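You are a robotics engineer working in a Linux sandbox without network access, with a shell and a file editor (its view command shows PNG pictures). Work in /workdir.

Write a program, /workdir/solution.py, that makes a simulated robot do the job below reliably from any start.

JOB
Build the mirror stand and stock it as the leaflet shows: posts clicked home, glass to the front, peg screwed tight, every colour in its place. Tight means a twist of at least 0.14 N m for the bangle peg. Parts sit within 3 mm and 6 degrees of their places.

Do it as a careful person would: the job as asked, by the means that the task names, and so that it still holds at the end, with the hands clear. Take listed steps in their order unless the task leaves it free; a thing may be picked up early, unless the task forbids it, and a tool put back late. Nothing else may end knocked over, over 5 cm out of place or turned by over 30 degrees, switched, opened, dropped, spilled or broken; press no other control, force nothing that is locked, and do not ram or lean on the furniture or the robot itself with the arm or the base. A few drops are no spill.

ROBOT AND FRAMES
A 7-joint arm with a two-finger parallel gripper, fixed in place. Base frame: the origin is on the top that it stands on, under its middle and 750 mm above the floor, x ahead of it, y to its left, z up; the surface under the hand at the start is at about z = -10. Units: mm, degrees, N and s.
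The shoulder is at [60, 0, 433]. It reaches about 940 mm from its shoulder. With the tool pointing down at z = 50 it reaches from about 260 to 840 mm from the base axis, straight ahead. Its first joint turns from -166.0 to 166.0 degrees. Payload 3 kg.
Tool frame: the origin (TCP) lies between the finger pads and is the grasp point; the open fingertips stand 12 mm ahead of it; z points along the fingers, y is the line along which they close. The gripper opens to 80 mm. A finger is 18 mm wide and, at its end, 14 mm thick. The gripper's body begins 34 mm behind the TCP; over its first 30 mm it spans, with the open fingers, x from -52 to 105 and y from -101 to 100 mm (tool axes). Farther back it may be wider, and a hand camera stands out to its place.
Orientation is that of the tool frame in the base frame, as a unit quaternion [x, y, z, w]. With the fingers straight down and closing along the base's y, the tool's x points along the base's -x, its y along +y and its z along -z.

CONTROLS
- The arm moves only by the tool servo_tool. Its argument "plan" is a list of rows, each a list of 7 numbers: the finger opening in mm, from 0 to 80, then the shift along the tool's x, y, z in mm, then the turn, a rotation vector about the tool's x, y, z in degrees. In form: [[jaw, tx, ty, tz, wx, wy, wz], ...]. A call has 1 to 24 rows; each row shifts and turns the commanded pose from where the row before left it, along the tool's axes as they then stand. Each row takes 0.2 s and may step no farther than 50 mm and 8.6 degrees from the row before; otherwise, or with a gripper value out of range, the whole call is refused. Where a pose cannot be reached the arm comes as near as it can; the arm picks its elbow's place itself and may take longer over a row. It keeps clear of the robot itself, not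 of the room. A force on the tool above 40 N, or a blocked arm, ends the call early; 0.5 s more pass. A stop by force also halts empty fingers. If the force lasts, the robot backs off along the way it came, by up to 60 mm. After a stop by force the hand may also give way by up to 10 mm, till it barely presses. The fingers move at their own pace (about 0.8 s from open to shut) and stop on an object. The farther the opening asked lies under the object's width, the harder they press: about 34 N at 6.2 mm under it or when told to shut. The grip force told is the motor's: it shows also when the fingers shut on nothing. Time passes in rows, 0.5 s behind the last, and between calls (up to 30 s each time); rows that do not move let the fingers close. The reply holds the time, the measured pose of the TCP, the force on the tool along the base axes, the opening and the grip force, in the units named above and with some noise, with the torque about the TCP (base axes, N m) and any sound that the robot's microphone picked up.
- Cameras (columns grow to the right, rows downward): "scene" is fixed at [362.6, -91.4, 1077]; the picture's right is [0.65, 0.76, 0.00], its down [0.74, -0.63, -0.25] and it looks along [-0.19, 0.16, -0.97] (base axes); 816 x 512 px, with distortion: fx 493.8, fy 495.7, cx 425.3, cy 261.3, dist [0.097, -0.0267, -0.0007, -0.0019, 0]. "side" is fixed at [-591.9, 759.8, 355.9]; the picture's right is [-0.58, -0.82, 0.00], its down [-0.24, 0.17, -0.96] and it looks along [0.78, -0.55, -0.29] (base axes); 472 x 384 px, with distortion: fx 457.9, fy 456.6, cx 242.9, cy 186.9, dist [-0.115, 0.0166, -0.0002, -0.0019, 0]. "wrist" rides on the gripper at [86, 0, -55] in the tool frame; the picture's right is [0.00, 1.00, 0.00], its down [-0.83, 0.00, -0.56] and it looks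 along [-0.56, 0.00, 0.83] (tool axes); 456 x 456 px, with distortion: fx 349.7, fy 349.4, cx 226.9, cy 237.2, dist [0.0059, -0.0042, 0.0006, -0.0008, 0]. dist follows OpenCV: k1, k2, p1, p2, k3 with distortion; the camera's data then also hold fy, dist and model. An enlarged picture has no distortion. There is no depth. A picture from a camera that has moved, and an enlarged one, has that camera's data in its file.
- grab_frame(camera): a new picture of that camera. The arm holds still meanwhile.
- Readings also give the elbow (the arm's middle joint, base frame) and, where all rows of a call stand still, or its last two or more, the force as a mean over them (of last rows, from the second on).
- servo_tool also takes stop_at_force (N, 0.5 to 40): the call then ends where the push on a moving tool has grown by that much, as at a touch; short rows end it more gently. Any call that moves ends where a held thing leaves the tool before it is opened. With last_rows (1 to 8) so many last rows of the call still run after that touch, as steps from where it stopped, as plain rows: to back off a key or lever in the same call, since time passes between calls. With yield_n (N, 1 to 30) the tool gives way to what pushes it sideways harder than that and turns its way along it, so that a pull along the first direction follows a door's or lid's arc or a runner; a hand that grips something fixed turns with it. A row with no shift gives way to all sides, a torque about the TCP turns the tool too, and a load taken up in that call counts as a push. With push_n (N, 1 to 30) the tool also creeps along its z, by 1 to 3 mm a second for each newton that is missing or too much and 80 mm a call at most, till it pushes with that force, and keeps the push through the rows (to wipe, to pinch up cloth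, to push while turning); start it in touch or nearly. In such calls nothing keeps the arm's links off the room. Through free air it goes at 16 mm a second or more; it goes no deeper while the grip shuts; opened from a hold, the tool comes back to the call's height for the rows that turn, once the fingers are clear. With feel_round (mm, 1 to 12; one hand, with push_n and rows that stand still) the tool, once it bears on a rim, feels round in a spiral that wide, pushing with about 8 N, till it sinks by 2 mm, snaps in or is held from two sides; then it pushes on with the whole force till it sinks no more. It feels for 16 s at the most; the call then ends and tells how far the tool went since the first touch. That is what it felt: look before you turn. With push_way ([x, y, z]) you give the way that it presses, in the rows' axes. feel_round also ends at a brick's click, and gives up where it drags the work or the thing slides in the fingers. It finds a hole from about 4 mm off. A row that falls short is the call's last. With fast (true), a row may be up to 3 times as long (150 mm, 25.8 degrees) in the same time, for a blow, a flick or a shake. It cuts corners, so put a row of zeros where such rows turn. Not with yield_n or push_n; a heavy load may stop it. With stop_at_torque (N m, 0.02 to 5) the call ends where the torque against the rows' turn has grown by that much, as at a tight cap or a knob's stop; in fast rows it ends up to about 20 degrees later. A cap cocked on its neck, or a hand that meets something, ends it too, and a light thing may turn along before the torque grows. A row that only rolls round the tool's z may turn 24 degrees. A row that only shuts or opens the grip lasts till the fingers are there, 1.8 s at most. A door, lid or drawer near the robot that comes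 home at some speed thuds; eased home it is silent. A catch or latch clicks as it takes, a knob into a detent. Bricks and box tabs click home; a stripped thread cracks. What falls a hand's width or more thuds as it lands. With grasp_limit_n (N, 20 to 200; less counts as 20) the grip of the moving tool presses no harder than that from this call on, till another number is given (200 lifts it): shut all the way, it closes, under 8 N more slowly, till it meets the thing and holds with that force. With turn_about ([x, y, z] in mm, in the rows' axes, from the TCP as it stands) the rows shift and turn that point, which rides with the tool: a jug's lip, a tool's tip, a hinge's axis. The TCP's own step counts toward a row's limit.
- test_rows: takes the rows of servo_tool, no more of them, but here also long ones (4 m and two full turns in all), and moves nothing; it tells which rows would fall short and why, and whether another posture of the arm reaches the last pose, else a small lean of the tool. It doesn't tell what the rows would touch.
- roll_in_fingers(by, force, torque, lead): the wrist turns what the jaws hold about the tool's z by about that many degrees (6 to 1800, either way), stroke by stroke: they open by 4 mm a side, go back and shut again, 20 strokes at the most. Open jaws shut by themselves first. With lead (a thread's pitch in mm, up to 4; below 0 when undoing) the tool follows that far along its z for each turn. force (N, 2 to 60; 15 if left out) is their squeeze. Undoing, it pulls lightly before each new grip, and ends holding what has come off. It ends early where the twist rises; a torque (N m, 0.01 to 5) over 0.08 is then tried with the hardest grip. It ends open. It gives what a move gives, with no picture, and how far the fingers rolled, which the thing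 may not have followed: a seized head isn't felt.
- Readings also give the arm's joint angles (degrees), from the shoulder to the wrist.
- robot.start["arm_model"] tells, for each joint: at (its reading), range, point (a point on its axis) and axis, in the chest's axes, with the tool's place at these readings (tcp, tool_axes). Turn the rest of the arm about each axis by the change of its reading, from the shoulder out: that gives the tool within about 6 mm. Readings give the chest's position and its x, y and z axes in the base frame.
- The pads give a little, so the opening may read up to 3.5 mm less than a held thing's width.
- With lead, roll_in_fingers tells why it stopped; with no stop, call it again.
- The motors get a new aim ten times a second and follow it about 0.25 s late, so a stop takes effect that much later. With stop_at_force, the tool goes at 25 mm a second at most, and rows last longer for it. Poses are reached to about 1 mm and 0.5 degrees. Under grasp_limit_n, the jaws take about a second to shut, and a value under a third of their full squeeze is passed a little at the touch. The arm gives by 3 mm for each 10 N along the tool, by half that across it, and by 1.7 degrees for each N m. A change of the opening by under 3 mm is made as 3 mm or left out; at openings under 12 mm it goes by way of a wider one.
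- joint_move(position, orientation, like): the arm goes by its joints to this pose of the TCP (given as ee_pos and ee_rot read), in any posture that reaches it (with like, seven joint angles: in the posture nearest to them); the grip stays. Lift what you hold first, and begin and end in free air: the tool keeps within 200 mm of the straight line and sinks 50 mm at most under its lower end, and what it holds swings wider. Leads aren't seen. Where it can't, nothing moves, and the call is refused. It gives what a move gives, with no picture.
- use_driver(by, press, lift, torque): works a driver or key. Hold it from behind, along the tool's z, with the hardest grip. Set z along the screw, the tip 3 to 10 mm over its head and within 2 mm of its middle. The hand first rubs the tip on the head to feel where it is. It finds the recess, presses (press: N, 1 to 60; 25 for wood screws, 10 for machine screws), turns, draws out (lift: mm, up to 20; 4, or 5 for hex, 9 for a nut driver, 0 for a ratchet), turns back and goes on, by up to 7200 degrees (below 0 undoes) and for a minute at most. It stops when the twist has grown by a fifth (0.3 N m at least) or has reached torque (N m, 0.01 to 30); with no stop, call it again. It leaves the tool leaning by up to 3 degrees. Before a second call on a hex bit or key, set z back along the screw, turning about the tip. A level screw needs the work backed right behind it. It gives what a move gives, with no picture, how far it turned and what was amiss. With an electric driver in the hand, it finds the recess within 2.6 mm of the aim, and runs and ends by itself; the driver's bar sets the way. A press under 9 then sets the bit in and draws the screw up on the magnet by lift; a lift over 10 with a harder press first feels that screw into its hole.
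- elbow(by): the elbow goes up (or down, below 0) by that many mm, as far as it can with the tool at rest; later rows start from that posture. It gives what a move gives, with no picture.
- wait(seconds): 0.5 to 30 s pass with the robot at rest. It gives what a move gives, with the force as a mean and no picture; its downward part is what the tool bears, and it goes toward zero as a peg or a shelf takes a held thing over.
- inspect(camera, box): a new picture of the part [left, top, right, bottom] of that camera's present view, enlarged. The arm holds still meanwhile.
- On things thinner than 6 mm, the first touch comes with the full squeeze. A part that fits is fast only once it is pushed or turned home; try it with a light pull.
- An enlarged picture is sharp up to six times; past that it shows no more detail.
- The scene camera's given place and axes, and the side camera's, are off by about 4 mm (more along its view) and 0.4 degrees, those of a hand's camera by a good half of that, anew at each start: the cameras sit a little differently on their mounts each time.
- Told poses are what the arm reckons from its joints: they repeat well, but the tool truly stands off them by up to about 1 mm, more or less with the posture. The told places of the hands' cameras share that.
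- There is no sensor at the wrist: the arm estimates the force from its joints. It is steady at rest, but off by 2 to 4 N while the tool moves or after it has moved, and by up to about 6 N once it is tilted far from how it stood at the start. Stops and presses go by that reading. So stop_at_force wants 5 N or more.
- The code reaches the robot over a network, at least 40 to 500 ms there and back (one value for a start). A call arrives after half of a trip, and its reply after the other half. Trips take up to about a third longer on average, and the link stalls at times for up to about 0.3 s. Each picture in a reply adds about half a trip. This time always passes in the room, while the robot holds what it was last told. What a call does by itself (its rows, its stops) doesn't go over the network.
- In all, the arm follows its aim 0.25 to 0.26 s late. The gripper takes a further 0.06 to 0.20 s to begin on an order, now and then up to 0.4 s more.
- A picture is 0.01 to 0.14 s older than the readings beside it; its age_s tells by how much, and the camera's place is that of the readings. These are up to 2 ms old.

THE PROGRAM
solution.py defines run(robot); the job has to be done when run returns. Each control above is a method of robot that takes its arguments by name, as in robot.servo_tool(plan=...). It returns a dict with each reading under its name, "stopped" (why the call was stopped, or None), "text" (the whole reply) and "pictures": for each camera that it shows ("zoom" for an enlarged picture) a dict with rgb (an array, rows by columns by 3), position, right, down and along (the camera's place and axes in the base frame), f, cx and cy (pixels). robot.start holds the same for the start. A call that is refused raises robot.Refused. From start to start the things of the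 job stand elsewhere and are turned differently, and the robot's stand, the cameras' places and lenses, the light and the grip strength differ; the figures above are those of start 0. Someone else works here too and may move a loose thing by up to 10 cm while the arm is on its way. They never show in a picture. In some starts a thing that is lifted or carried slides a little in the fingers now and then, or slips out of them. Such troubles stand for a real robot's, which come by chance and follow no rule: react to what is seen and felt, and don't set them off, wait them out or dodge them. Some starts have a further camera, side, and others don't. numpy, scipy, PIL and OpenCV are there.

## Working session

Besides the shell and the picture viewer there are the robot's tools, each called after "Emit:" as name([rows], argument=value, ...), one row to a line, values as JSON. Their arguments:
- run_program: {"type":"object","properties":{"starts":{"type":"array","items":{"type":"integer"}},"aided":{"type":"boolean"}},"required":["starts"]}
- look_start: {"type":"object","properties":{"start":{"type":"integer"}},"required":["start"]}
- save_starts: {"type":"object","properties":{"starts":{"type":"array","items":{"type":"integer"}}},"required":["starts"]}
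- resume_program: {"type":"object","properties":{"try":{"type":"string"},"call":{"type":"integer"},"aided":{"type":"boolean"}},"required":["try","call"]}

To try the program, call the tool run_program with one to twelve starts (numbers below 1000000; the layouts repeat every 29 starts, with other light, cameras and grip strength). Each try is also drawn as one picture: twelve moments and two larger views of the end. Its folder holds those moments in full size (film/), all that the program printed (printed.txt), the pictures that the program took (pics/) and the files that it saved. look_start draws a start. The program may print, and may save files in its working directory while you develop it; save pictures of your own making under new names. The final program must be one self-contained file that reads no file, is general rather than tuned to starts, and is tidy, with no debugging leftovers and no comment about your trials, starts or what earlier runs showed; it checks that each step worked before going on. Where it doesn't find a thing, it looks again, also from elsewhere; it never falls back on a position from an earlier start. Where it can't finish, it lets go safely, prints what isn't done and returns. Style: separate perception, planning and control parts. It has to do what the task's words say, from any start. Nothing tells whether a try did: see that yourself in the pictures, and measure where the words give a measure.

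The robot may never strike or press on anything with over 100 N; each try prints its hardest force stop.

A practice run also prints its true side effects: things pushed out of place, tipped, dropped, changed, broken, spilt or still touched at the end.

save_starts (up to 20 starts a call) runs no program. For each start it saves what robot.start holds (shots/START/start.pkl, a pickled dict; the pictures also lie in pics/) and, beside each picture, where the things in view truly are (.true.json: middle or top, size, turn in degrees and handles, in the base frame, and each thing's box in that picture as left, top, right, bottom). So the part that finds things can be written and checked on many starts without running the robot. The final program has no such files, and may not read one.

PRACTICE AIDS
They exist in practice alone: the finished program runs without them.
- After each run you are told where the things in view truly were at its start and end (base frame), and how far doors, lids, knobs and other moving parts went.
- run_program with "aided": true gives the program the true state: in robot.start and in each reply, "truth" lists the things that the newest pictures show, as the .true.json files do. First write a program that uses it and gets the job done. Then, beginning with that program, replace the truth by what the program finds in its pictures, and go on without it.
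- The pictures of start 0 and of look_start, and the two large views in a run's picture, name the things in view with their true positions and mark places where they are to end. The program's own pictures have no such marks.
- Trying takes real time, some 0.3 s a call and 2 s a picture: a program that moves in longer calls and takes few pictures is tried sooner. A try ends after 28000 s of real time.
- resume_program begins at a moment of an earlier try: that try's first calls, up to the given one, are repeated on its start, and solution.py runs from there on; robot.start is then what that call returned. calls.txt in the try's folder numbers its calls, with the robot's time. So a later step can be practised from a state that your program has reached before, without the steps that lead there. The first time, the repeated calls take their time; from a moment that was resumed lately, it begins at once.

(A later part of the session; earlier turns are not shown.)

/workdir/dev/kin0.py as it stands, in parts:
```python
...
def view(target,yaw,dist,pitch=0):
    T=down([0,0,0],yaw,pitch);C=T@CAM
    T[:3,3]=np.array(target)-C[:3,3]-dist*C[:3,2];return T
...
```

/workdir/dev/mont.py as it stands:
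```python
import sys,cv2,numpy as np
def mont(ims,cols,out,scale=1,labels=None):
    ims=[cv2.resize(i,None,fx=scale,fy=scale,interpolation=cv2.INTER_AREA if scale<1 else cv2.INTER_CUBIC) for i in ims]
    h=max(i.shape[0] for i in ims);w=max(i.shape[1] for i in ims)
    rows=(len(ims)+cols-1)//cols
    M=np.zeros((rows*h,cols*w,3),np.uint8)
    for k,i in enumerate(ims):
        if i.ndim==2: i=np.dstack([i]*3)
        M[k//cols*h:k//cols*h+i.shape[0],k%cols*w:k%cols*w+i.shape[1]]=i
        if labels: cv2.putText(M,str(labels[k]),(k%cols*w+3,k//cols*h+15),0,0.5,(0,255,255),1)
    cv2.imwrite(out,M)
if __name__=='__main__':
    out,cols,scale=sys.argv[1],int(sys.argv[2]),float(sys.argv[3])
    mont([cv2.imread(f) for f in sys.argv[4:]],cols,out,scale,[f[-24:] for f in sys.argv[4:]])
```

View /workdir/dev/v/a.png

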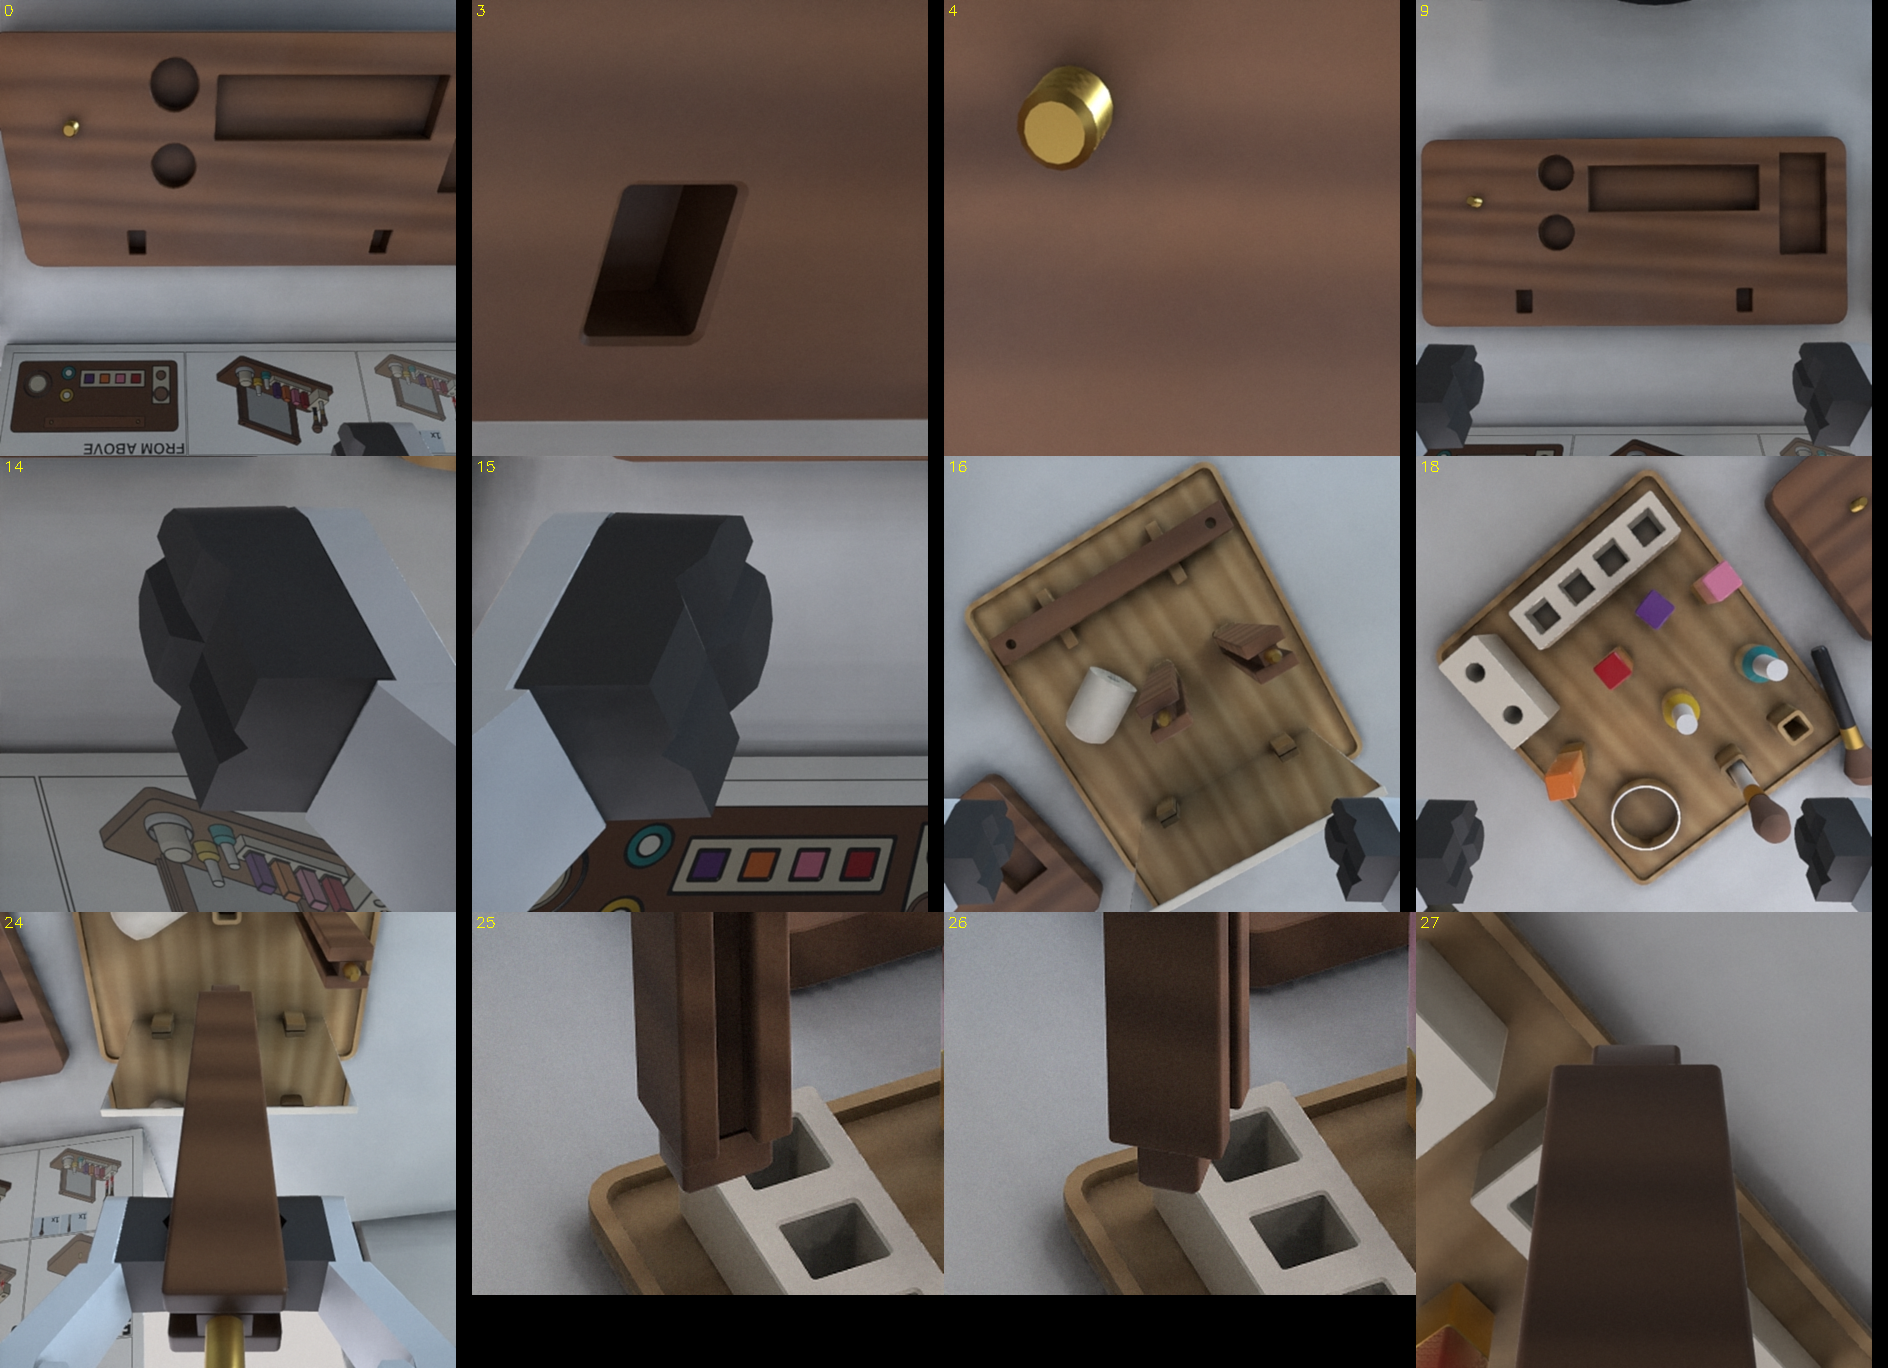

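View /workdir/dev/v/b.png

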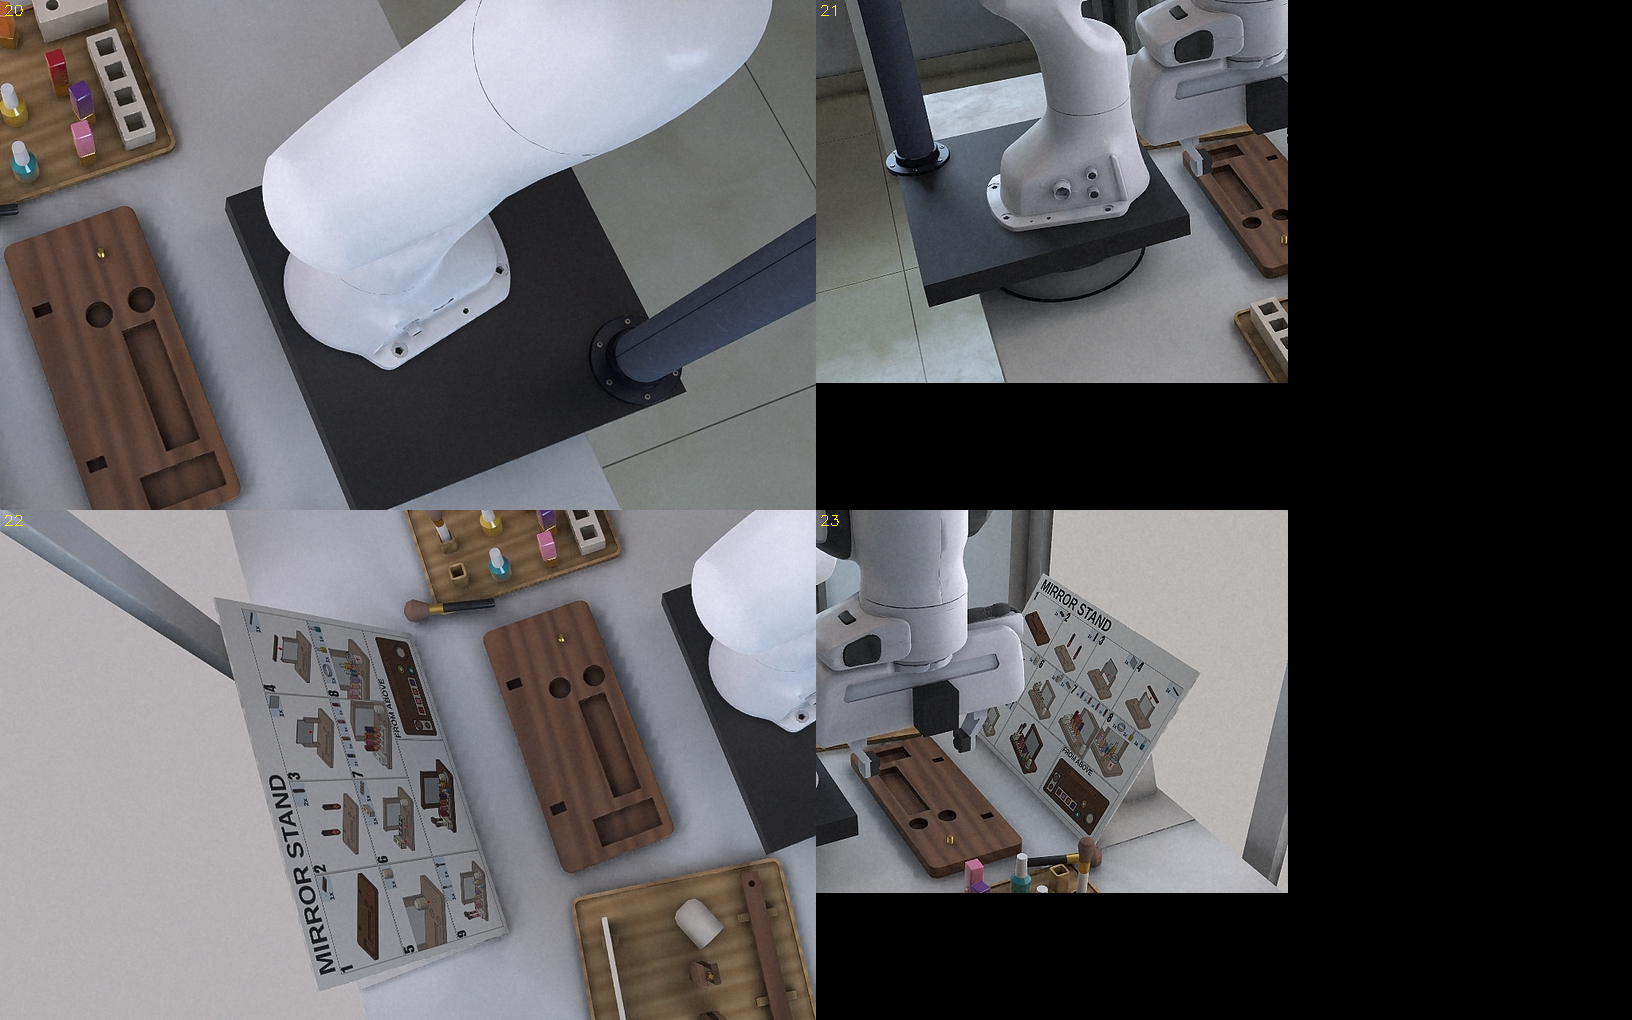

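```bash
mkdir -p /workdir/dev/parts; cd /workdir/dev; cat > parts/10_geom.py <<'E'
"""Builds the mirror stand and stocks it in the order of its leaflet.

The parts of this file: geometry helpers, the kit's shapes, perception (edge and
colour fits of those shapes), planning (kinematics, clearances, grasps), control
(moves and fits) and the job.  Lengths are in mm, angles in degrees, and poses
are 4 x 4 matrices in the robot's base frame.
"""
import itertools

import cv2
import numpy as np
from scipy import ndimage
from scipy.spatial.transform import Rotation

# ============================================================== geometry helpers


def pose(x=0.0, y=0.0, z=0.0, yaw=0.0):
    c, s = np.cos(np.radians(yaw)), np.sin(np.radians(yaw))
    return np.array([[c, -s, 0, x], [s, c, 0, y], [0, 0, 1, z], [0, 0, 0, 1.0]])


def turn(x=0.0, y=0.0, z=0.0):
    """The pose that turns by a rotation vector."""
    T = np.eye(4)
    T[:3, :3] = cv2.Rodrigues(np.radians([x, y, z]))[0]
    return T


def twist(v):
    """The pose of a shift v[:3] and a rotation vector v[3:]."""
    T = turn(*v[3:6])
    T[:3, 3] = v[:3]
    return T


def inv(T):
    I = np.eye(4)
    I[:3, :3] = T[:3, :3].T
    I[:3, 3] = -T[:3, :3].T @ T[:3, 3]
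    return I


def apply(T, points):
    return np.asarray(points, float) @ T[:3, :3].T + T[:3, 3]


def shifted(T, by):
    S = T.copy()
    S[:3, 3] += by
    return S


def raised(T, dz):
    return shifted(T, (0, 0, dz))


def rotvec(T):
    return np.degrees(Rotation.from_matrix(T[:3, :3]).as_rotvec())


def yaw_of(T, axis=0):
    return np.degrees(np.arctan2(T[1, axis], T[0, axis]))


def wrap(angle, period=360.0):
    return (angle + period / 2) % period - period / 2


def norm(v):
    return np.linalg.norm(v, axis=-1)


def unit(v):
    return v / np.maximum(norm(v), 1e-9)[..., None]


def angle_between(a, b):
    return np.degrees(np.arccos(np.clip(np.dot(a, b), -1, 1)))


def blend(A, B, t):
    """The pose a fraction t of the way from A to B."""
    T = A @ turn(*rotvec(inv(A) @ B) * t)
    T[:3, 3] = A[:3, 3] + t * (B[:3, 3] - A[:3, 3])
    return T


class Boxes:
    """A set of oriented boxes: their poses and half sizes."""

    def __init__(self, poses=(), halves=()):
        self.T = np.asarray(poses, float).reshape(-1, 4, 4)
        self.half = np.asarray(halves, float).reshape(-1, 3)

    @classmethod
    def spans(cls, *spans):
        """Upright boxes from (x0, x1, y0, y1, z0, z1) each."""
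        s = np.array(spans, float).reshape(-1, 3, 2)
        return cls([pose(*c) for c in s.mean(2)], abs(s[..., 1] - s[..., 0]) / 2)

    @classmethod
    def drum(cls, r, z0, z1, x=0.0, y=0.0):
        """Four boxes that make an octagon round an upright cylinder."""
        return cls([pose(x, y, (z0 + z1) / 2, a) for a in (0, 45, 90, 135)],
                   [(r, 0.415 * r, (z1 - z0) / 2)] * 4)

    def __add__(self, other):
        return Boxes(np.concatenate([self.T, other.T]), np.concatenate([self.half, other.half]))

    def at(self, T):
        return Boxes(T @ self.T, self.half)

    def grown(self, by):
        return Boxes(self.T, np.maximum(self.half + by, 0.01))

    def corners(self):
        signs = np.array(list(itertools.product((-1, 1), repeat=3)))
        local = self.half[:, None] * signs
        return (local @ self.T[:, :3, :3].transpose(0, 2, 1) + self.T[:, None, :3, 3]).reshape(-1, 3)

    def local(self, points):
        return (points[None] - self.T[:, None, :3, 3]) @ self.T[:, :3, :3]

    def distance(self, points):
        """Each point's distance to the nearest box."""
        if not len(self.T):
            return np.full(len(points), np.inf)
        return norm(np.maximum(abs(self.local(points)) - self.half[:, None], 0)).min(0)

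    def hide(self, points, eye):
        """Which points lie behind a box as seen from the eye."""
        if not len(self.T):
            return np.zeros(len(points), bool)
        p = self.local(points)
        d = self.local(eye[None]) - p
        d = np.where(abs(d) < 1e-9, 1e-9, d)
        a, b = (-self.half[:, None] - p) / d, (self.half[:, None] - p) / d
        enter, leave = np.minimum(a, b).max(2), np.maximum(a, b).min(2)
        return ((enter < leave) & (leave > 0) & (enter < 1)).any(0)


UP = np.array([0.0, 0.0, 1.0])


class Edges:
    """Sample points on a shape's edges.

    A row holds a point, the edge's direction, the normals of its two faces and
    whether the surface is smooth there, so that it only shows as an outline.
    """

    def __init__(self, rows=()):
        self.rows = np.asarray(rows, float).reshape(-1, 13)
        self.points = self.rows[:, :3]

    def __add__(self, other):
        return Edges(np.vstack([self.rows, other.rows]))

    def at(self, T):
        rows = self.rows.copy()
        rows[:, :12] = (rows[:, :12].reshape(-1, 3) @ T[:3, :3].T).reshape(-1, 12)
        rows[:, :3] += T[:3, 3]
        return Edges(rows)

    def facing(self, eye):
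        sight = eye - self.points
        a, b = ((sight * self.rows[:, k:k + 3]).sum(1) > 0 for k in (6, 9))
        return np.where(self.rows[:, 12] > 0, a ^ b, a | b)

    @classmethod
    def line(cls, a, b, n1=UP, n2=UP, step=3.0, smooth=False, trim=1.0):
        a, b = np.asarray(a, float), np.asarray(b, float)
        length, d = norm(b - a), unit(b - a)
        trim = min(trim, length / 4)
        n = max(1, round((length - 2 * trim) / step))
        along = trim + (np.arange(n) + 0.5) * (length - 2 * trim) / n
        return cls([[*(a + t * d), *d, *n1, *n2, smooth] for t in along])

    @classmethod
    def rectangle(cls, hx, hy, z, face=UP, hole=False, step=3.0, trim=1.0):
        """The rim of a level face, or of a hole in one."""
        out = cls()
        for n, h, w in (((1, 0), hx, hy), ((0, 1), hy, hx), ((-1, 0), hx, hy), ((0, -1), hy, hx)):
            n = np.array([*n, 0.0])
            mid, d = n * h + UP * z, np.cross(UP, n) * w
            out += cls.line(mid - d, mid + d, face, face if hole else n, step, trim=trim)
        return out

    @classmethod
    def block(cls, hx, hy, z0, z1, step=3.0):
        out = cls.rectangle(hx, hy, z1, step=step) + cls.rectangle(hx, hy, z0, -UP, step=step)
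        for sx, sy in itertools.product((-1, 1), repeat=2):
            out += cls.line((sx * hx, sy * hy, z0), (sx * hx, sy * hy, z1), (sx, 0, 0), (0, sy, 0),
                            step * 1.5, smooth=True)
        return out

    @classmethod
    def circle(cls, r, z, n1=(0, 1), n2=(0, 1), step=3.0, smooth=False):
        """A level circle; the faces' normals are given as (outward, upward)."""
        n = max(10, round(2 * np.pi * r / step))
        angles = np.arange(n) * 2 * np.pi / n
        return cls([[r * c, r * s, z, -s, c, 0, n1[0] * c, n1[0] * s, n1[1], n2[0] * c, n2[0] * s, n2[1], smooth]
                    for c, s in zip(np.cos(angles), np.sin(angles))])

    @classmethod
    def lathe(cls, profile, step=3.0, soft=()):
        """A turned solid from its (radius, height) profile; corners listed in soft show no crease."""
        p = np.array(profile, float)
        normals = [(0, -1)] + [tuple(unit(np.array([d[1], -d[0]]))) for d in np.diff(p, axis=0)] + [(0, 1)]
        parts = [cls.circle(r, z, normals[k], normals[k + 1], step, k in soft) for k, (r, z) in enumerate(p)]
        c, s = np.cos(np.radians(5)), np.sin(np.radians(5))
        rib = cls()
        for (r0, z0), (r1, z1), (nr, nz) in zip(p, p[1:], normals[1:]):
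            if z1 - z0 > 2:
                rib += cls.line((r0, 0, z0), (r1, 0, z1), (nr * c, nr * s, nz), (nr * c, -nr * s, nz), step, True, 0.5)
        parts += [rib.at(pose(yaw=a)) for a in range(0, 360, 10)]
        return cls(np.vstack([part.rows for part in parts]))
E
cat > parts/30_view.py <<'E'


# ==================================================================== perception


class View:
    """An enlarged (hence undistorted) picture and the pose of its camera."""

    def __init__(self, picture, mount=np.eye(4)):
        axes = np.column_stack([picture[k] for k in ("right", "down", "along")])
        u, _, vt = np.linalg.svd(axes)
        self.told = np.eye(4)
        self.told[:3, :3], self.told[:3, 3] = u @ vt, picture["position"]
        self.T = self.told @ mount
        self.f, self.centre = picture["f"], np.array([picture["cx"], picture["cy"]])
        self.rgb = np.asarray(picture["rgb"], np.float32)
        self.size = np.array(self.rgb.shape[1::-1])
        self.log = np.log(cv2.GaussianBlur(self.rgb, (0, 0), 0.9) + 12)
        self.blinds = Boxes()  # the robot's own parts in this picture

    @property
    def eye(self):
        return self.T[:3, 3]

    def pixels(self, in_camera):
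        return self.centre + self.f * in_camera[..., :2] / np.maximum(in_camera[..., 2:], 1.0)

    def project(self, points):
        return self.pixels(apply(inv(self.T), points))

    def inside(self, uv, margin=2.0):
        return ((uv >= margin) & (uv <= self.size - 1 - margin)).all(-1)

    def on_level(self, uv, z):
        """Where the rays of some pixels meet a level plane."""
        xy = (np.asarray(uv, float) - self.centre) / self.f
        ray = np.concatenate([xy, np.ones_like(xy[..., :1])], -1) @ self.T[:3, :3].T
        return self.eye + ray * (z - self.eye[2]) / np.minimum(ray[..., 2:], -1e-3)


def sample(image, uv):
    """Bilinear samples of an image at an array of pixel places."""
    flat = uv.reshape(-1, 2).astype(np.float32)
    width = 1024
    grid = np.pad(flat, ((0, -len(flat) % width), (0, 0))).reshape(-1, width, 2)
    values = cv2.remap(image, grid, None, cv2.INTER_LINEAR, borderMode=cv2.BORDER_REPLICATE)
    return values.reshape(grid.shape[0] * width, -1)[:len(flat)].reshape(uv.shape[:-1] + image.shape[2:])


class Trace:
    """The picture edges that lie near a shape's visible edges in one view."""

    STEPS = 41
    CLEAR = 0.03  # step in log brightness per pixel that makes a clear edge

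    def __init__(self, view, shape, in_camera, reach, blinds):
        self.view = view
        rows = shape.visible(inv(in_camera)[:3, 3])
        p = apply(in_camera, rows[:, :3])
        keep = view.inside(view.pixels(p)) & (p[:, 2] > 20)
        keep[keep] = ~(blinds + view.blinds).hide(apply(view.T, p[keep]), view.eye)
        self.share = keep.mean() if len(keep) else 0.0
        rows, p = rows[keep], p[keep]
        self.points, self.uv = rows[:, :3], view.pixels(p)
        self.scale = view.f / p[:, 2]
        tangent = view.pixels(p + rows[:, 3:6] @ in_camera[:3, :3].T) - self.uv
        self.length = np.minimum(norm(tangent) / self.scale, 1)
        tangent = unit(tangent)
        self.normal = tangent[:, ::-1] * (1, -1)
        self.offset = self.strength = np.zeros((0, 1))
        if len(p):
            self._find_edges(tangent, np.maximum(reach * self.scale, 4.0))

    def _find_edges(self, tangent, reach):
        offset = reach[:, None] * np.linspace(-1, 1, self.STEPS)
        spacing = offset[:, 1:2] - offset[:, :1]
        half = np.maximum(0.7, spacing / 2)[..., None] * self.normal[:, None]
        line = self.uv[:, None] + offset[..., None] * self.normal[:, None]
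        line = line + np.array([-1.5, 0, 1.5])[:, None, None, None] * tangent[:, None]
        step = norm((sample(self.view.log, line + half) - sample(self.view.log, line - half)).mean(0)) / 1.4
        left, mid, right = step[:, :-2], step[:, 1:-1], step[:, 2:]
        peak = (mid >= left) & (mid > right)
        shift = np.clip(0.5 * (right - left) / np.maximum(2 * mid - left - right, 1e-9), -0.5, 0.5)
        self.offset = offset[:, 1:-1] + shift * spacing
        self.strength = np.where(peak, mid, 0)

    def moved(self, in_camera):
        """How far each sample moves across its edge, in pixels, for another pose."""
        return ((self.view.pixels(apply(in_camera, self.points)) - self.uv) * self.normal).sum(1)

    def match(self, moved, tolerance):
        """For each sample the way to its likeliest edge, in pixels, and the trust in that edge."""
        way = self.offset - moved[:, None]
        near = np.exp(-0.5 * (way / np.maximum(tolerance * self.scale, 1.0)[:, None]) ** 2)
        best = np.arange(len(way)), (np.minimum(self.strength, 8 * self.CLEAR) ** 0.7 * near).argmax(1)
        strength = self.strength[best]
        return way[best], near[best] * strength ** 2 / (strength ** 2 + self.CLEAR ** 2)


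class Fit:
    """Adjusts the numbers x till the shapes' edges lie on the pictures' edges.

    scene(x) lists (view, shape, the shape's pose in that camera); spread is how
    far each number is expected to lie from zero, reach how far off an edge may be.
    """

    def __init__(self, scene, spread, reach=4.0, blinds=Boxes(), finest=0.4):
        spread = np.asarray(spread, float)
        self.x = np.zeros(len(spread))
        tolerance = reach / 2
        while True:
            self.traces = [Trace(*item, 2.5 * tolerance, blinds) for item in scene(self.x)]
            self._settle(scene, spread, tolerance)
            if tolerance <= finest:
                break
            tolerance = max(finest, tolerance * 0.6)
        trust = [t.match(m, finest * 1.5)[1] for t, m in zip(self.traces, self._moved(scene, self.x))]
        self.trust = np.concatenate(trust)
        length = np.concatenate([t.length for t in self.traces])
        self.score = (self.trust * length).sum() / (length.sum() + 2)
        self.share = max(t.share for t in self.traces)

    def _moved(self, scene, x):
        return [t.moved(item[2]) for t, item in zip(self.traces, scene(x))]

    def _settle(self, scene, spread, tolerance):
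        scale = np.concatenate([t.scale for t in self.traces])
        length = np.concatenate([t.length for t in self.traces])
        noise = np.hypot(1.0, scale * tolerance)
        h = 0.01
        J = np.column_stack([np.concatenate(self._moved(scene, self.x + d)) / h for d in np.eye(len(spread)) * h])
        for _ in range(4):
            matches = [t.match(m, tolerance) for t, m in zip(self.traces, self._moved(scene, self.x))]
            way, trust = (np.concatenate(part) for part in zip(*matches))
            JW = J.T * (trust * length / noise ** 2)
            self.covariance = np.linalg.inv(JW @ J + np.diag(spread ** -2.0))
            self.x = self.x + self.covariance @ (JW @ way - self.x / spread ** 2)
E
cat > parts/20_kit.py <<'E'


# ============================================================== the kit's shapes


class Shape:
    """What is known of a rigid thing: its edges and the boxes that it fills."""

    def __init__(self, edges, boxes=Boxes(), profile=None):
        self.edges, self.boxes = edges, boxes
        self.profile = None if profile is None else np.array(profile, float)

    def visible(self, eye):
        """The edge samples that an eye, given in the shape's frame, can see."""
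        rows = self.edges.rows[self.edges.facing(eye)]
        if self.profile is None:
            return rows[~self.boxes.grown(-1.0).hide(rows[:, :3], eye)]
        ray = rows[:, None, :3] + unit(eye - rows[:, None, :3]) * np.arange(2.0, 120, 3)[:, None]
        radius = np.interp(ray[..., 2], self.profile[:, 1], self.profile[:, 0], 0, 0)
        return rows[~(norm(ray[..., :2]) < radius - 0.4).any(1)]
E
cat > build.py <<'E'
import glob,sys
src=''.join(open(f).read() for f in sorted(glob.glob('/workdir/dev/parts/*.py')))
open('/workdir/dev/sol.py','w').write(src)
if len(sys.argv)>1:
    extra='' if sys.argv[1]=='final' else '\n\n'+''.join(open('/workdir/dev/'+a).read() for a in sys.argv[1:])
    open('/workdir/solution.py','w').write(src+extra)
E
python3 build.py
cat > vis.py <<'E'
from sol import *
from mont import mont
import pickle,json,glob
def load_pic(path):
    d=json.load(open(path[:-4]+'.json'));d['rgb']=cv2.imread(path)[...,::-1];return d
def draw(view,items,s=1,trust=None):
    im=cv2.resize(np.ascontiguousarray(view.rgb[...,::-1]).astype(np.uint8),None,fx=s,fy=s,interpolation=cv2.INTER_CUBIC)
    for shape,T in items:
        rows=shape.visible(apply(inv(T),view.eye))
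        for u,v in (view.project(apply(T,rows[:,:3]))+.5)*s-.5:
            if abs(u)<5000 and abs(v)<5000: cv2.circle(im,(int(u*16),int(v*16)),12,(0,255,0),-1,cv2.LINE_AA,4)
    return im
def ortho(view,T,x0,x1,y0,y1,res,grid=10):
    xs=np.arange(x0,x1,res);ys=np.arange(y1,y0,-res);X,Y=np.meshgrid(xs,ys)
    im=sample(view.rgb,view.project(apply(T,np.dstack([X,Y,0*X]))))[...,::-1]
    im=np.ascontiguousarray(255*(im/255)**.75).astype(np.uint8)
    if grid:
      o=im.copy()
      for g in np.arange(np.ceil(x0/grid)*grid,x1,grid):
        u=int(round((g-x0)/res));cv2.line(o,(u,0),(u,9999),(0,255,0),1)
      for g in np.arange(np.ceil(y0/grid)*grid,y1,grid):
        u=int(round((y1-g)/res));cv2.line(o,(0,u),(9999,u),(0,255,0),1)
      im=cv2.addWeighted(im,.75,o,.25,0)
      for g in np.arange(np.ceil(x0/grid)*grid,x1,grid): cv2.putText(im,'%g'%g,(int((g-x0)/res)+1,10),0,.33,(0,255,255))
      for g in np.arange(np.ceil(y0/grid)*grid,y1,grid): cv2.putText(im,'%g'%g,(0,int((y1-g)/res)-1),0,.33,(0,255,255))
    return im
E
python3 -c "
from vis import *
L=pickle.load(open('../runs/007_start2/log.pkl','rb'))
V=[View(l[1]) for l in L]
v=V[9];o=np.array([1416,0])
for n,p in dict(c=[(1422,141),(1847,137),(1847,324),(1422,326)],rack=[(1589,166),(1759,165),(1759,210),(1589,211)],hold=[(1780,153),(1826,153),(1826,254),(1780,254)],pol=[(1556,173),(1556,232)],post=[(1524,301),(1745,300)],stud=[(1479,202)]).items():
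    print(n,v.on_level(np.array(p)-o,17).round(1)[:,:2].tolist())
v=V[20];print(v.on_level(np.array([(227,198),(572,168),(686,392),(637,361)]),100).round())
v=V[22];print(v.on_level(np.array([(413,125),(508,425)]),0).round())
def tri(obs):
    A=np.zeros((3,3));b=np.zeros(3)
    for v,p in obs:
        d=unit(v.T[:3,:3]@np.r_[(np.array(p)-v.centre)/v.f,1]);M=np.eye(3)-np.outer(d,d);A+=M;b+=M@v.eye
    return np.linalg.solve(A,b).round()
print(tri([(V[22],(214,87)),(V[23],(1199-816,162))]),tri([(V[22],(319,481)),(V[23],(1043-816,63))]))
v=V[21];print(v.on_level(np.array([(929-816,282),(1189-816,212)]),100).round(),v.project([[-160,-160,100],[-160,-160,75],[160,-160,100],[160,-160,75]])+[816,0])
"
```

```text
c [[233.0, -195.8], [233.2, 147.9], [383.6, 146.7], [383.4, -197.0]]
rack [[254.6, -60.1], [255.1, 77.1], [291.3, 76.9], [291.0, -60.3]]
hold [[245.6, 94.1], [245.9, 131.0], [327.2, 130.3], [326.9, 93.5]]
pol [[260.0, -86.9], [307.8, -87.2]]
post [[363.5, -113.7], [363.8, 65.0]]
stud [[283.0, -149.7]]
[[ 152. -123.  100.]
 [-191.  -27.  100.]
 [-189.  223.  100.]
 [-159.  179.  100.]]
[[ 476. -226.   -0.]
 [ 483.  196.    0.]]
[ 626. -230.  262.] [628. 192. 262.]
[[-191. -125.  100.]
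 [ 148. -125.  100.]] [[ 960.30494063  292.01337076]
 [ 964.08674135  307.67920014]
 [1206.91323864  223.76944768]
 [1207.63619455  238.70737711]]
```

```bash
cd /workdir/dev; cat > meas.py <<'E'
from vis import *
def shapefit(make,names,p0,views,T0,free_pose=(5,5,5,1e-3,1e-3,2),mount=None,reach=4,ps=2.,blinds=Boxes(),fin=.3):
    """make(dict)->Shape with constant sample count locally"""
    p=np.array(p0,float);T=T0.copy();M=np.eye(4) if mount is None else mount.copy();tol=reach/2
    sp=np.r_[free_pose,([3,3,3,.5,.5,.5] if mount is None else [1e-4]*6),np.ones(len(p))*ps]
    for it in range(12):
        S=make(dict(zip(names,p)));Js=[];ws=[];rs=[]
        dS=[]
        for k in range(len(p)):
            for h in (1e-3,-1e-3):
                q=p.copy();q[k]+=h;S2=make(dict(zip(names,q)))
                if S2.edges.rows.shape==S.edges.rows.shape: break
            dS.append((S2.edges.points-S.edges.points)/h)
        from scipy.spatial import cKDTree
        tree=cKDTree(S.edges.points)
        for v in views:
            v.T=v.told@M;C=inv(v.T)@T;t=Trace(v,S,C,2.5*tol,blinds)
            if not len(t.points): continue
            way,tr=t.match(np.zeros(len(t.uv)),tol);idx=tree.query(t.points)[1]
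            J=[t.moved(C@twist(d*.01))/.01 for d in np.eye(6)]+[t.moved(inv(twist(d*.01))@C)/.01 for d in np.eye(6)]
            for d in dS: J.append(((v.pixels(apply(C,t.points+.01*d[idx]))-t.uv)*t.normal).sum(1)/.01)
            Js.append(np.array(J).T/t.scale[:,None]);rs.append(way/t.scale);ws.append(tr*t.length/(tol**2+1/t.scale**2))
        J=np.vstack(Js);r=np.concatenate(rs);w=np.concatenate(ws)
        H=(J.T*w)@J+np.diag(sp**-2.);x=np.linalg.solve(H,(J.T*w)@r)
        T=T@twist(x[:6]);M=M@twist(x[6:12]);p=p+x[12:];tol=max(fin,tol*.75)
    sd=np.sqrt(np.diag(np.linalg.inv(H)))
    print('pose',T[:3,3].round(2),round(yaw_of(T),2),'rms',np.sqrt((w*r*r).sum()/w.sum()).round(3),{n:round(float(a),2) for n,a in zip(names,p)})
    if mount is None: print('mount',M[:3,3].round(2),rotvec(M).round(2),sd[:12].round(2))
    for v in views: v.T=v.told@M
    return make(dict(zip(names,p))),T,M
def sf(make,d,*a,**k): return shapefit(make,list(d),list(d.values()),*a,**k)
E
cat > m1.py <<'E'
from meas import *
L=pickle.load(open('../runs/007_start2/log.pkl','rb'))
V=[View(l[1]) for l in L]
def board(d):
    E=Edges.rectangle(d['L'],d['W'],0,trim=14,step=5)
    E+=Edges.rectangle(d['rl'],d['rw'],0,hole=True).at(pose(d['rx'],d['ry']))
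    E+=Edges.rectangle(d['hl'],d['hw'],0,hole=True).at(pose(d['hx'],d['hy']))
    for k in 'ab':
        E+=Edges.rectangle(d['ml'],d['mw'],0,hole=True,step=2).at(pose(d['mx'+k],d['my']))
        E+=Edges.circle(d['pr'],0).at(pose(d['px'],d['py'+k]))
    return Shape(E)
S,T,M=sf(board,dict(L=171,W=75,rl=68.6,rw=18.6,rx=-33,ry=-35,hl=18.5,hw=40.6,hx=-136.7,hy=-22,ml=6.3,mw=9.3,mxa=-89,mxb=89,my=55,pr=14.5,px=62.5,pya=-48,pyb=0),V[:14],pose(308.3,-24.5,17,-90),reach=8)
pickle.dump((T,M),open('cal2.pkl','wb'))
def stud(d): 
    pr=[(d['r'],0),(d['r'],d['h1']),(d['r2'],d['h2'])];return Shape(Edges.lathe(pr,1.2),profile=pr)
S2,T2,_=sf(stud,dict(r=4,h1=10,r2=2.8,h2=11.5),V[:14],T@pose(125,-25),free_pose=(3,3,1e-3,1e-3,1e-3,1e-3),mount=M,reach=3);print(inv(T)@T2[:,3])
def tray(d): return Shape(Edges.rectangle(d['L'],d['W'],0,trim=14,step=5)+Edges.rectangle(d['L']-d['t'],d['W']-d['t'],0,trim=14,step=5))
ims=[draw(V[i],[(S,T),(S2,T2)]) for i in (3,4,5,13)]
mont(ims,4,'v/a.png')
for v in V: v.T=v.told@M
mont([ortho(V[16],pose(275.5,311.5,12,-100),-140,140,-140,140,.35,20),ortho(V[18],pose(285,-355,12,-91),-140,140,-140,140,.35,20)],2,'v/b.png')
E
python3 m1.py
```

```text
pose [307.66 -21.74  20.38] -90.28 rms 0.201 {'L': 169.8, 'W': 74.99, 'rl': 68.22, 'rw': 18.43, 'rx': -32.19, 'ry': -34.77, 'hl': 18.38, 'hw': 40.33, 'hx': -134.94, 'hy': -21.78, 'ml': 6.13, 'mw': 9.17, 'mxa': -88.16, 'mxb': 87.7, 'my': 55.06, 'pr': 14.27, 'px': 61.63, 'pya': -47.77, 'pyb': 0.07}
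mount [2.01 0.36 0.51] [0.1  0.18 0.21] [0.06 0.04 0.13 0.   0.   0.03 0.19 0.21 0.11 0.03 0.03 0.02]
pose [ 282.36 -146.18   20.38] -90.28 rms 0.267 {'r': 3.52, 'h1': 10.35, 'r2': 3.0, 'h2': 13.02}
[ 1.24561831e+02 -2.46977358e+01  3.28769747e-05  1.00000000e+00]
```

View /workdir/dev/v/a.png

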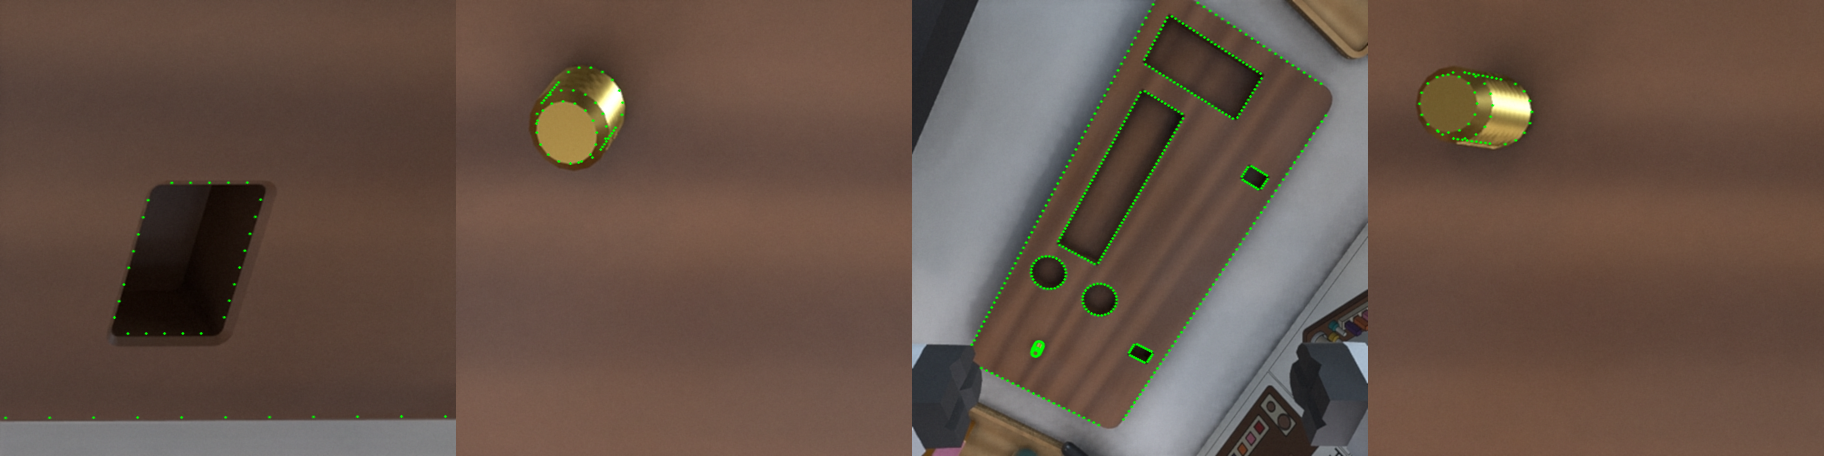

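View /workdir/dev/v/b.png

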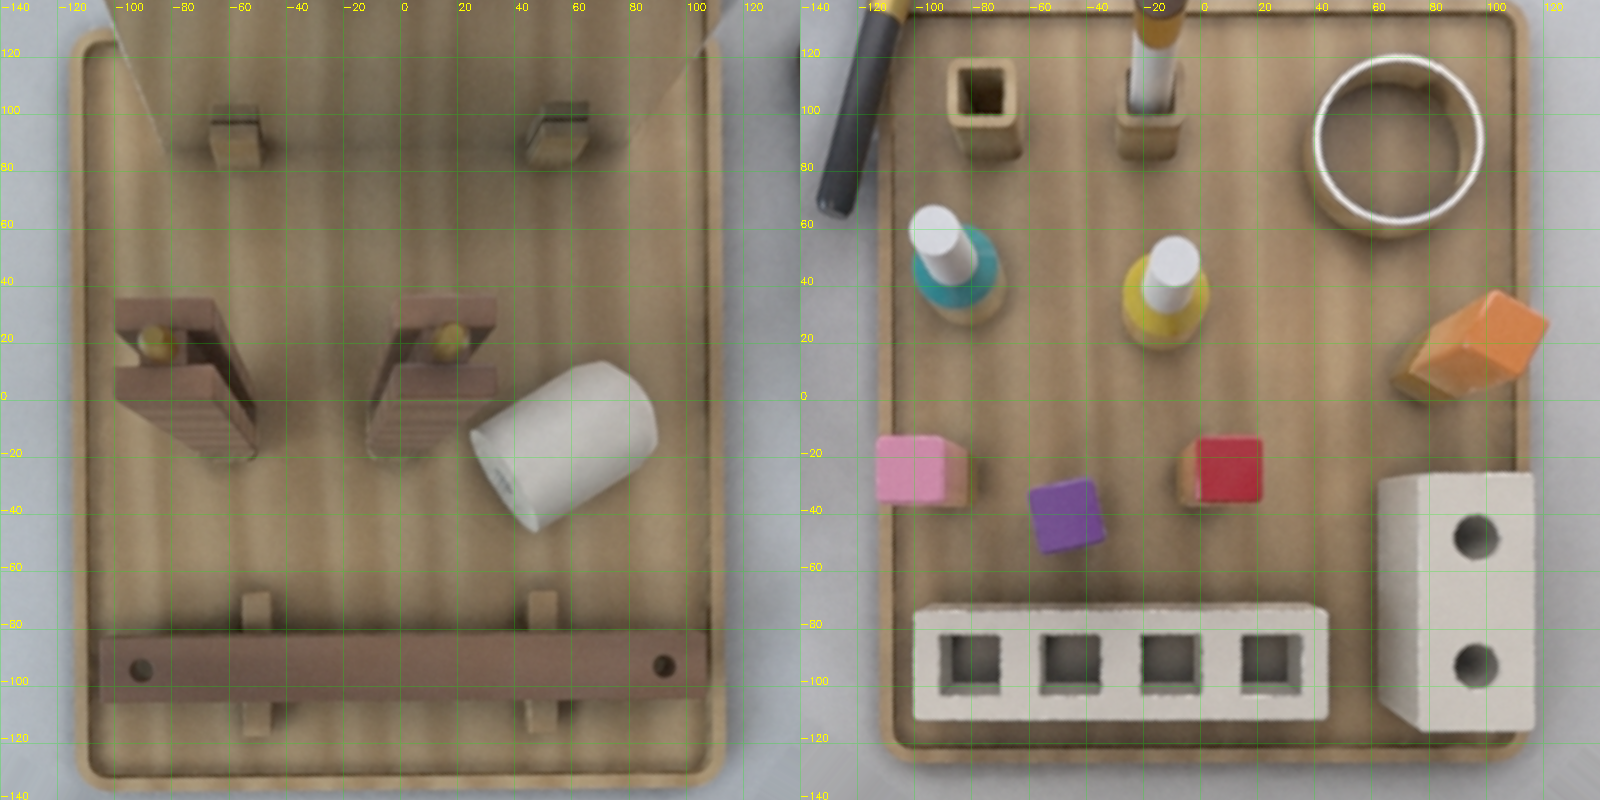

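```bash
cd /workdir/dev; cat > m2.py <<'E'
from meas import *
L=pickle.load(open('../runs/007_start2/log.pkl','rb'))
TB,M=pickle.load(open('cal2.pkl','rb'))
V=[View(l[1],M) for l in L]
W={int(f[-12:-9]):View(load_pic(f),M) for f in sorted(glob.glob('../runs/006_start2/pics/*zoom.png'))}
w=lambda *a:[W[i] for i in a]
ims=[]
def go(name,make,d,views,T0,show=(0,),**k):
    print(name,end=' ');S,T,_=sf(make,d,views,T0,mount=M,**k)
    for i in show: ims.append(draw(views[i],[(S,T)]))
    return T
def tray(d): return Shape(Edges.rectangle(d['L'],d['W'],0,trim=14,step=5)+Edges.rectangle(d['L']-d['t'],d['W']-d['t'],0,trim=14,step=5))
TA=go('trayA',tray,dict(L=112.5,W=132.5,t=4),[V[16],V[17]]+w(14,17,21,25),pose(275.5,311.5,12,-100)@pose(-3,-3),())
TT=go('trayB',tray,dict(L=112.5,W=132.5,t=4),[V[18],V[19]]+w(39,42,67,69),pose(285,-355,12,-91)@pose(1,6),())
FZ=(3,3,1e-3,1e-3,1e-3,2)
def post(d):
    E=Edges();B=Boxes()
    for s in (1,-1):
        E+=Edges.block(11,d['t']/2,14,d['h']).at(pose(0,s*(11-d['t']/2)));B+=Boxes.spans((-11,11,s*11,s*(11-d['t']),14,d['h']))
    E+=Edges.lathe([(d['r'],d['h']),(d['r'],d['h1']),(d['r2'],d['h2'])],1.5)+Edges.line((d['web'],-3,d['h']),(d['web'],3,d['h']),step=1)+Edges.line((-d['web'],-3,d['h']),(-d['web'],3,d['h']),step=1)
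    return Shape(E,B+Boxes.spans((-5,5,-5,5,14,138)))
T=go('post',post,dict(t=7.3,h=138,r=3,h1=146,r2=2,h2=148,web=5),w(4,7,25),pose(278,372,5,-100),(0,1),free_pose=FZ);print((inv(TA)@T)[:3,3])
T=go('rail',lambda d:Shape(Edges.block(d['L'],d['W'],0,12,5)+Edges.circle(d['r'],12).at(pose(d['x']))+Edges.circle(d['r'],12).at(pose(-d['x']))),dict(L=102,W=11,r=3.6,x=88),w(21,25),pose(184,327,13,-100),(),free_pose=FZ);print((inv(TA)@T)[:3,3])
T=go('mirror',lambda d:Shape(Edges.block(d['L'],d['W'],0,d['h'],5)),dict(L=82,W=3,h=124),w(14,17),pose(367,296,5,-100),(),free_pose=FZ);print((inv(TA)@T)[:3,3])
def rack(d):
    E=Edges.block(d['L'],d['W'],0,d['h'])
    for k in (-1.5,-.5,.5,1.5): E+=Edges.rectangle(d['a'],d['a'],d['h']-.7,hole=True).at(pose(k*d['p']))
    return Shape(E)
T=go('rack',rack,dict(L=68,W=18,h=28,a=10,p=32),w(39,42),pose(195,-325,5,-91),(),free_pose=FZ)
ims.append(draw(W[39],[(Shape(sum((Edges.rectangle(9.8,9.8,z).at(pose(k*32)) for k,z in zip((-1.5,-.5,.5,1.5),(4,6,4,8))),Edges())),T)]))
go('holder',lambda d:Shape(Edges.block(d['L'],d['W'],0,d['h'])+Edges.circle(d['r'],d['h']-.7).at(pose(0,d['x']))+Edges.circle(d['r2'],d['h']-.7).at(pose(0,d['x2']))),dict(L=18,W=40,h=45,r=7,r2=7,x=20,x2=-20),w(46,49),pose(215,-435,5,-91),(),free_pose=FZ)
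go('lip',lambda d:Shape(Edges.block(d['a'],d['a'],d['h1'],d['h'])+Edges.block(d['b'],d['b'],0,d['h1']),Boxes.spans((-9.5,9.5,-9.5,9.5,0,72))),dict(a=9.5,b=9.5,h1=26,h=72),w(52,54),pose(293,-435,5,150),free_pose=FZ)
def lat(f,step=3,soft=()): return lambda d:Shape(Edges.lathe(f(d),step,soft),profile=f(d))
go('polish',lat(lambda d:[(d['r'],0),(d['r'],d['h1']),(d['r2'],d['h2']),(d['r3'],d['h'])]),dict(r=14,h1=30,r2=8,h2=36,r3=6.5,h=66),w(57,59),pose(327,-273,5,0),free_pose=FZ)
go('bangle',lambda d:Shape(Edges.circle(d['r'],d['h'])+Edges.circle(d['r2'],d['h'])),dict(r=29,r2=27.5,h=16),w(62,64),pose(370,-423,5,0),free_pose=FZ,reach=2)
br=lambda d:[(d['r0'],0),(d['r'],3),(d['r'],d['h1']),(d['r1'],d['h2']),(d['r2'],d['h3']),(d['r3'],123)]
T0=pose(408,-245,17,75-90)@turn(y=92)@pose(0,0,-61.5)
go('black',lat(br),dict(r0=5,r=6.5,h1=70,r1=7,h2=88,r2=16,h3=113,r3=9),w(72,74),T0,(0,1),free_pose=(3,3,3,3,3,1e-3),reach=6)
T=go('white',lat(br),dict(r0=5,r=6.5,h1=70,r1=7,h2=88,r2=11,h3=113,r3=6.5),w(67,69)+[V[18],V[19]],pose(382,-338,5),free_pose=(3,3,1e-3,2,2,1e-3));print((inv(TT)@T)[:3,3],T[:3,2])
T0=pose(250,259,25,-66)@turn(y=90)@pose(0,0,-26)
go('peg',lat(lambda d:[(d['r'],0),(d['r'],d['h1']),(d['r1'],d['h2']),(d['r2'],52)],soft=(1,2,3)),dict(r=20,h1=40,r1=17,h2=48,r2=10),w(29,32,35),T0,(0,1),free_pose=(3,3,3,3,3,1e-3),reach=6)
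mont(ims,4,'v/a.png')
def st(d): return Shape(Edges.rectangle(d['a'],d['a'],d['h'],trim=3)+Edges.rectangle(d['b'],d['b'],d['h']))
T=go('stand',st,dict(a=10.5,b=7,h=35),w(67,69,72,74),raised(TT@pose(-75,90),5-TT[2,3]),(),free_pose=FZ,reach=5);print((inv(TT)@T)[:3,3])
print(apply(inv(TA),[[268,313,5],[250,259,5]]))
E
python3 m2.py
```

```text
trayA pose [271.41 315.41   9.82] -99.64 rms 0.306 {'L': 112.33, 'W': 132.4, 't': 4.57}
trayB pose [ 290.75 -356.54    9.22] -90.85 rms 0.312 {'L': 114.96, 'W': 133.31, 't': 4.53}
post pose [278.1  373.34   5.  ] -99.99 rms 0.13 {'t': 7.7, 'h': 138.0, 'r': 3.0, 'h1': 146.0, 'r2': 2.0, 'h2': 148.0, 'web': 5.0}
[-58.22898354  -3.10905045  -4.82246478]
rail pose [184.61 328.01  13.  ] -99.5 rms 0.314 {'L': 102.04, 'W': 10.51, 'r': 3.61, 'x': 88.06}
[  2.11603474 -87.68443328   3.17775048]
mirror pose [366.52 296.46   5.  ] -99.73 rms 0.2 {'L': 81.52, 'W': 2.96, 'h': 124.28}
[ 2.7649179  96.94006339 -4.82237954]
rack pose [ 195.75 -324.95    5.  ] -90.8 rms 0.184 {'L': 67.94, 'W': 17.36, 'h': 28.15, 'a': 9.76, 'p': 33.04}
holder pose [ 215.6  -435.29    5.  ] -90.82 rms 0.18 {'L': 17.38, 'W': 39.19, 'h': 46.84, 'r': 6.81, 'r2': 6.89, 'x': 19.53, 'x2': -19.87}
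lip pose [ 293.77 -434.27    5.  ] 150.3 rms 0.159 {'a': 8.95, 'b': 8.94, 'h1': 24.31, 'h': 74.03}
polish pose [ 327.81 -273.33    5.  ] 0.17 rms 0.176 {'r': 13.84, 'h1': 29.09, 'r2': 8.14, 'h2': 36.3, 'r3': 7.1, 'h': 66.64}
bangle pose [ 370.74 -423.19    5.  ] 0.0 rms 0.194 {'r': 27.79, 'r2': 27.79, 'h': 16.01}
black pose [ 349.06 -228.09   22.12] 164.93 rms 0.179 {'r0': 0.02, 'r': 6.04, 'h1': 71.0, 'r1': 7.08, 'h2': 89.29, 'r2': 15.77, 'h3': 111.06, 'r3': 10.59}
white pose [ 382.89 -337.29    5.  ] -0.0 rms 0.288 {'r0': 5.0, 'r': 6.55, 'h1': 72.46, 'r1': 7.02, 'h2': 89.27, 'r2': 10.81, 'h3': 111.2, 'r3': 7.57}
[-20.61115489  91.8428005   -4.21394223] [-0.01200177 -0.00501107  0.99991542]
peg pose [240.79 283.8   26.62] -65.25 rms 0.193 {'r': 19.97, 'h1': 39.91, 'r1': 17.0, 'h2': 47.84, 'r2': 10.15}
stand pose [ 382.64 -282.07    5.  ] -90.61 rms 0.188 {'a': 9.37, 'b': 7.75, 'h': 32.72}
[-75.82572529  90.76766742  -4.21716722]
[[  2.95226058  -2.96218215  -4.82247592]
 [ 59.20389319 -11.6658497   -4.8224963 ]]
```

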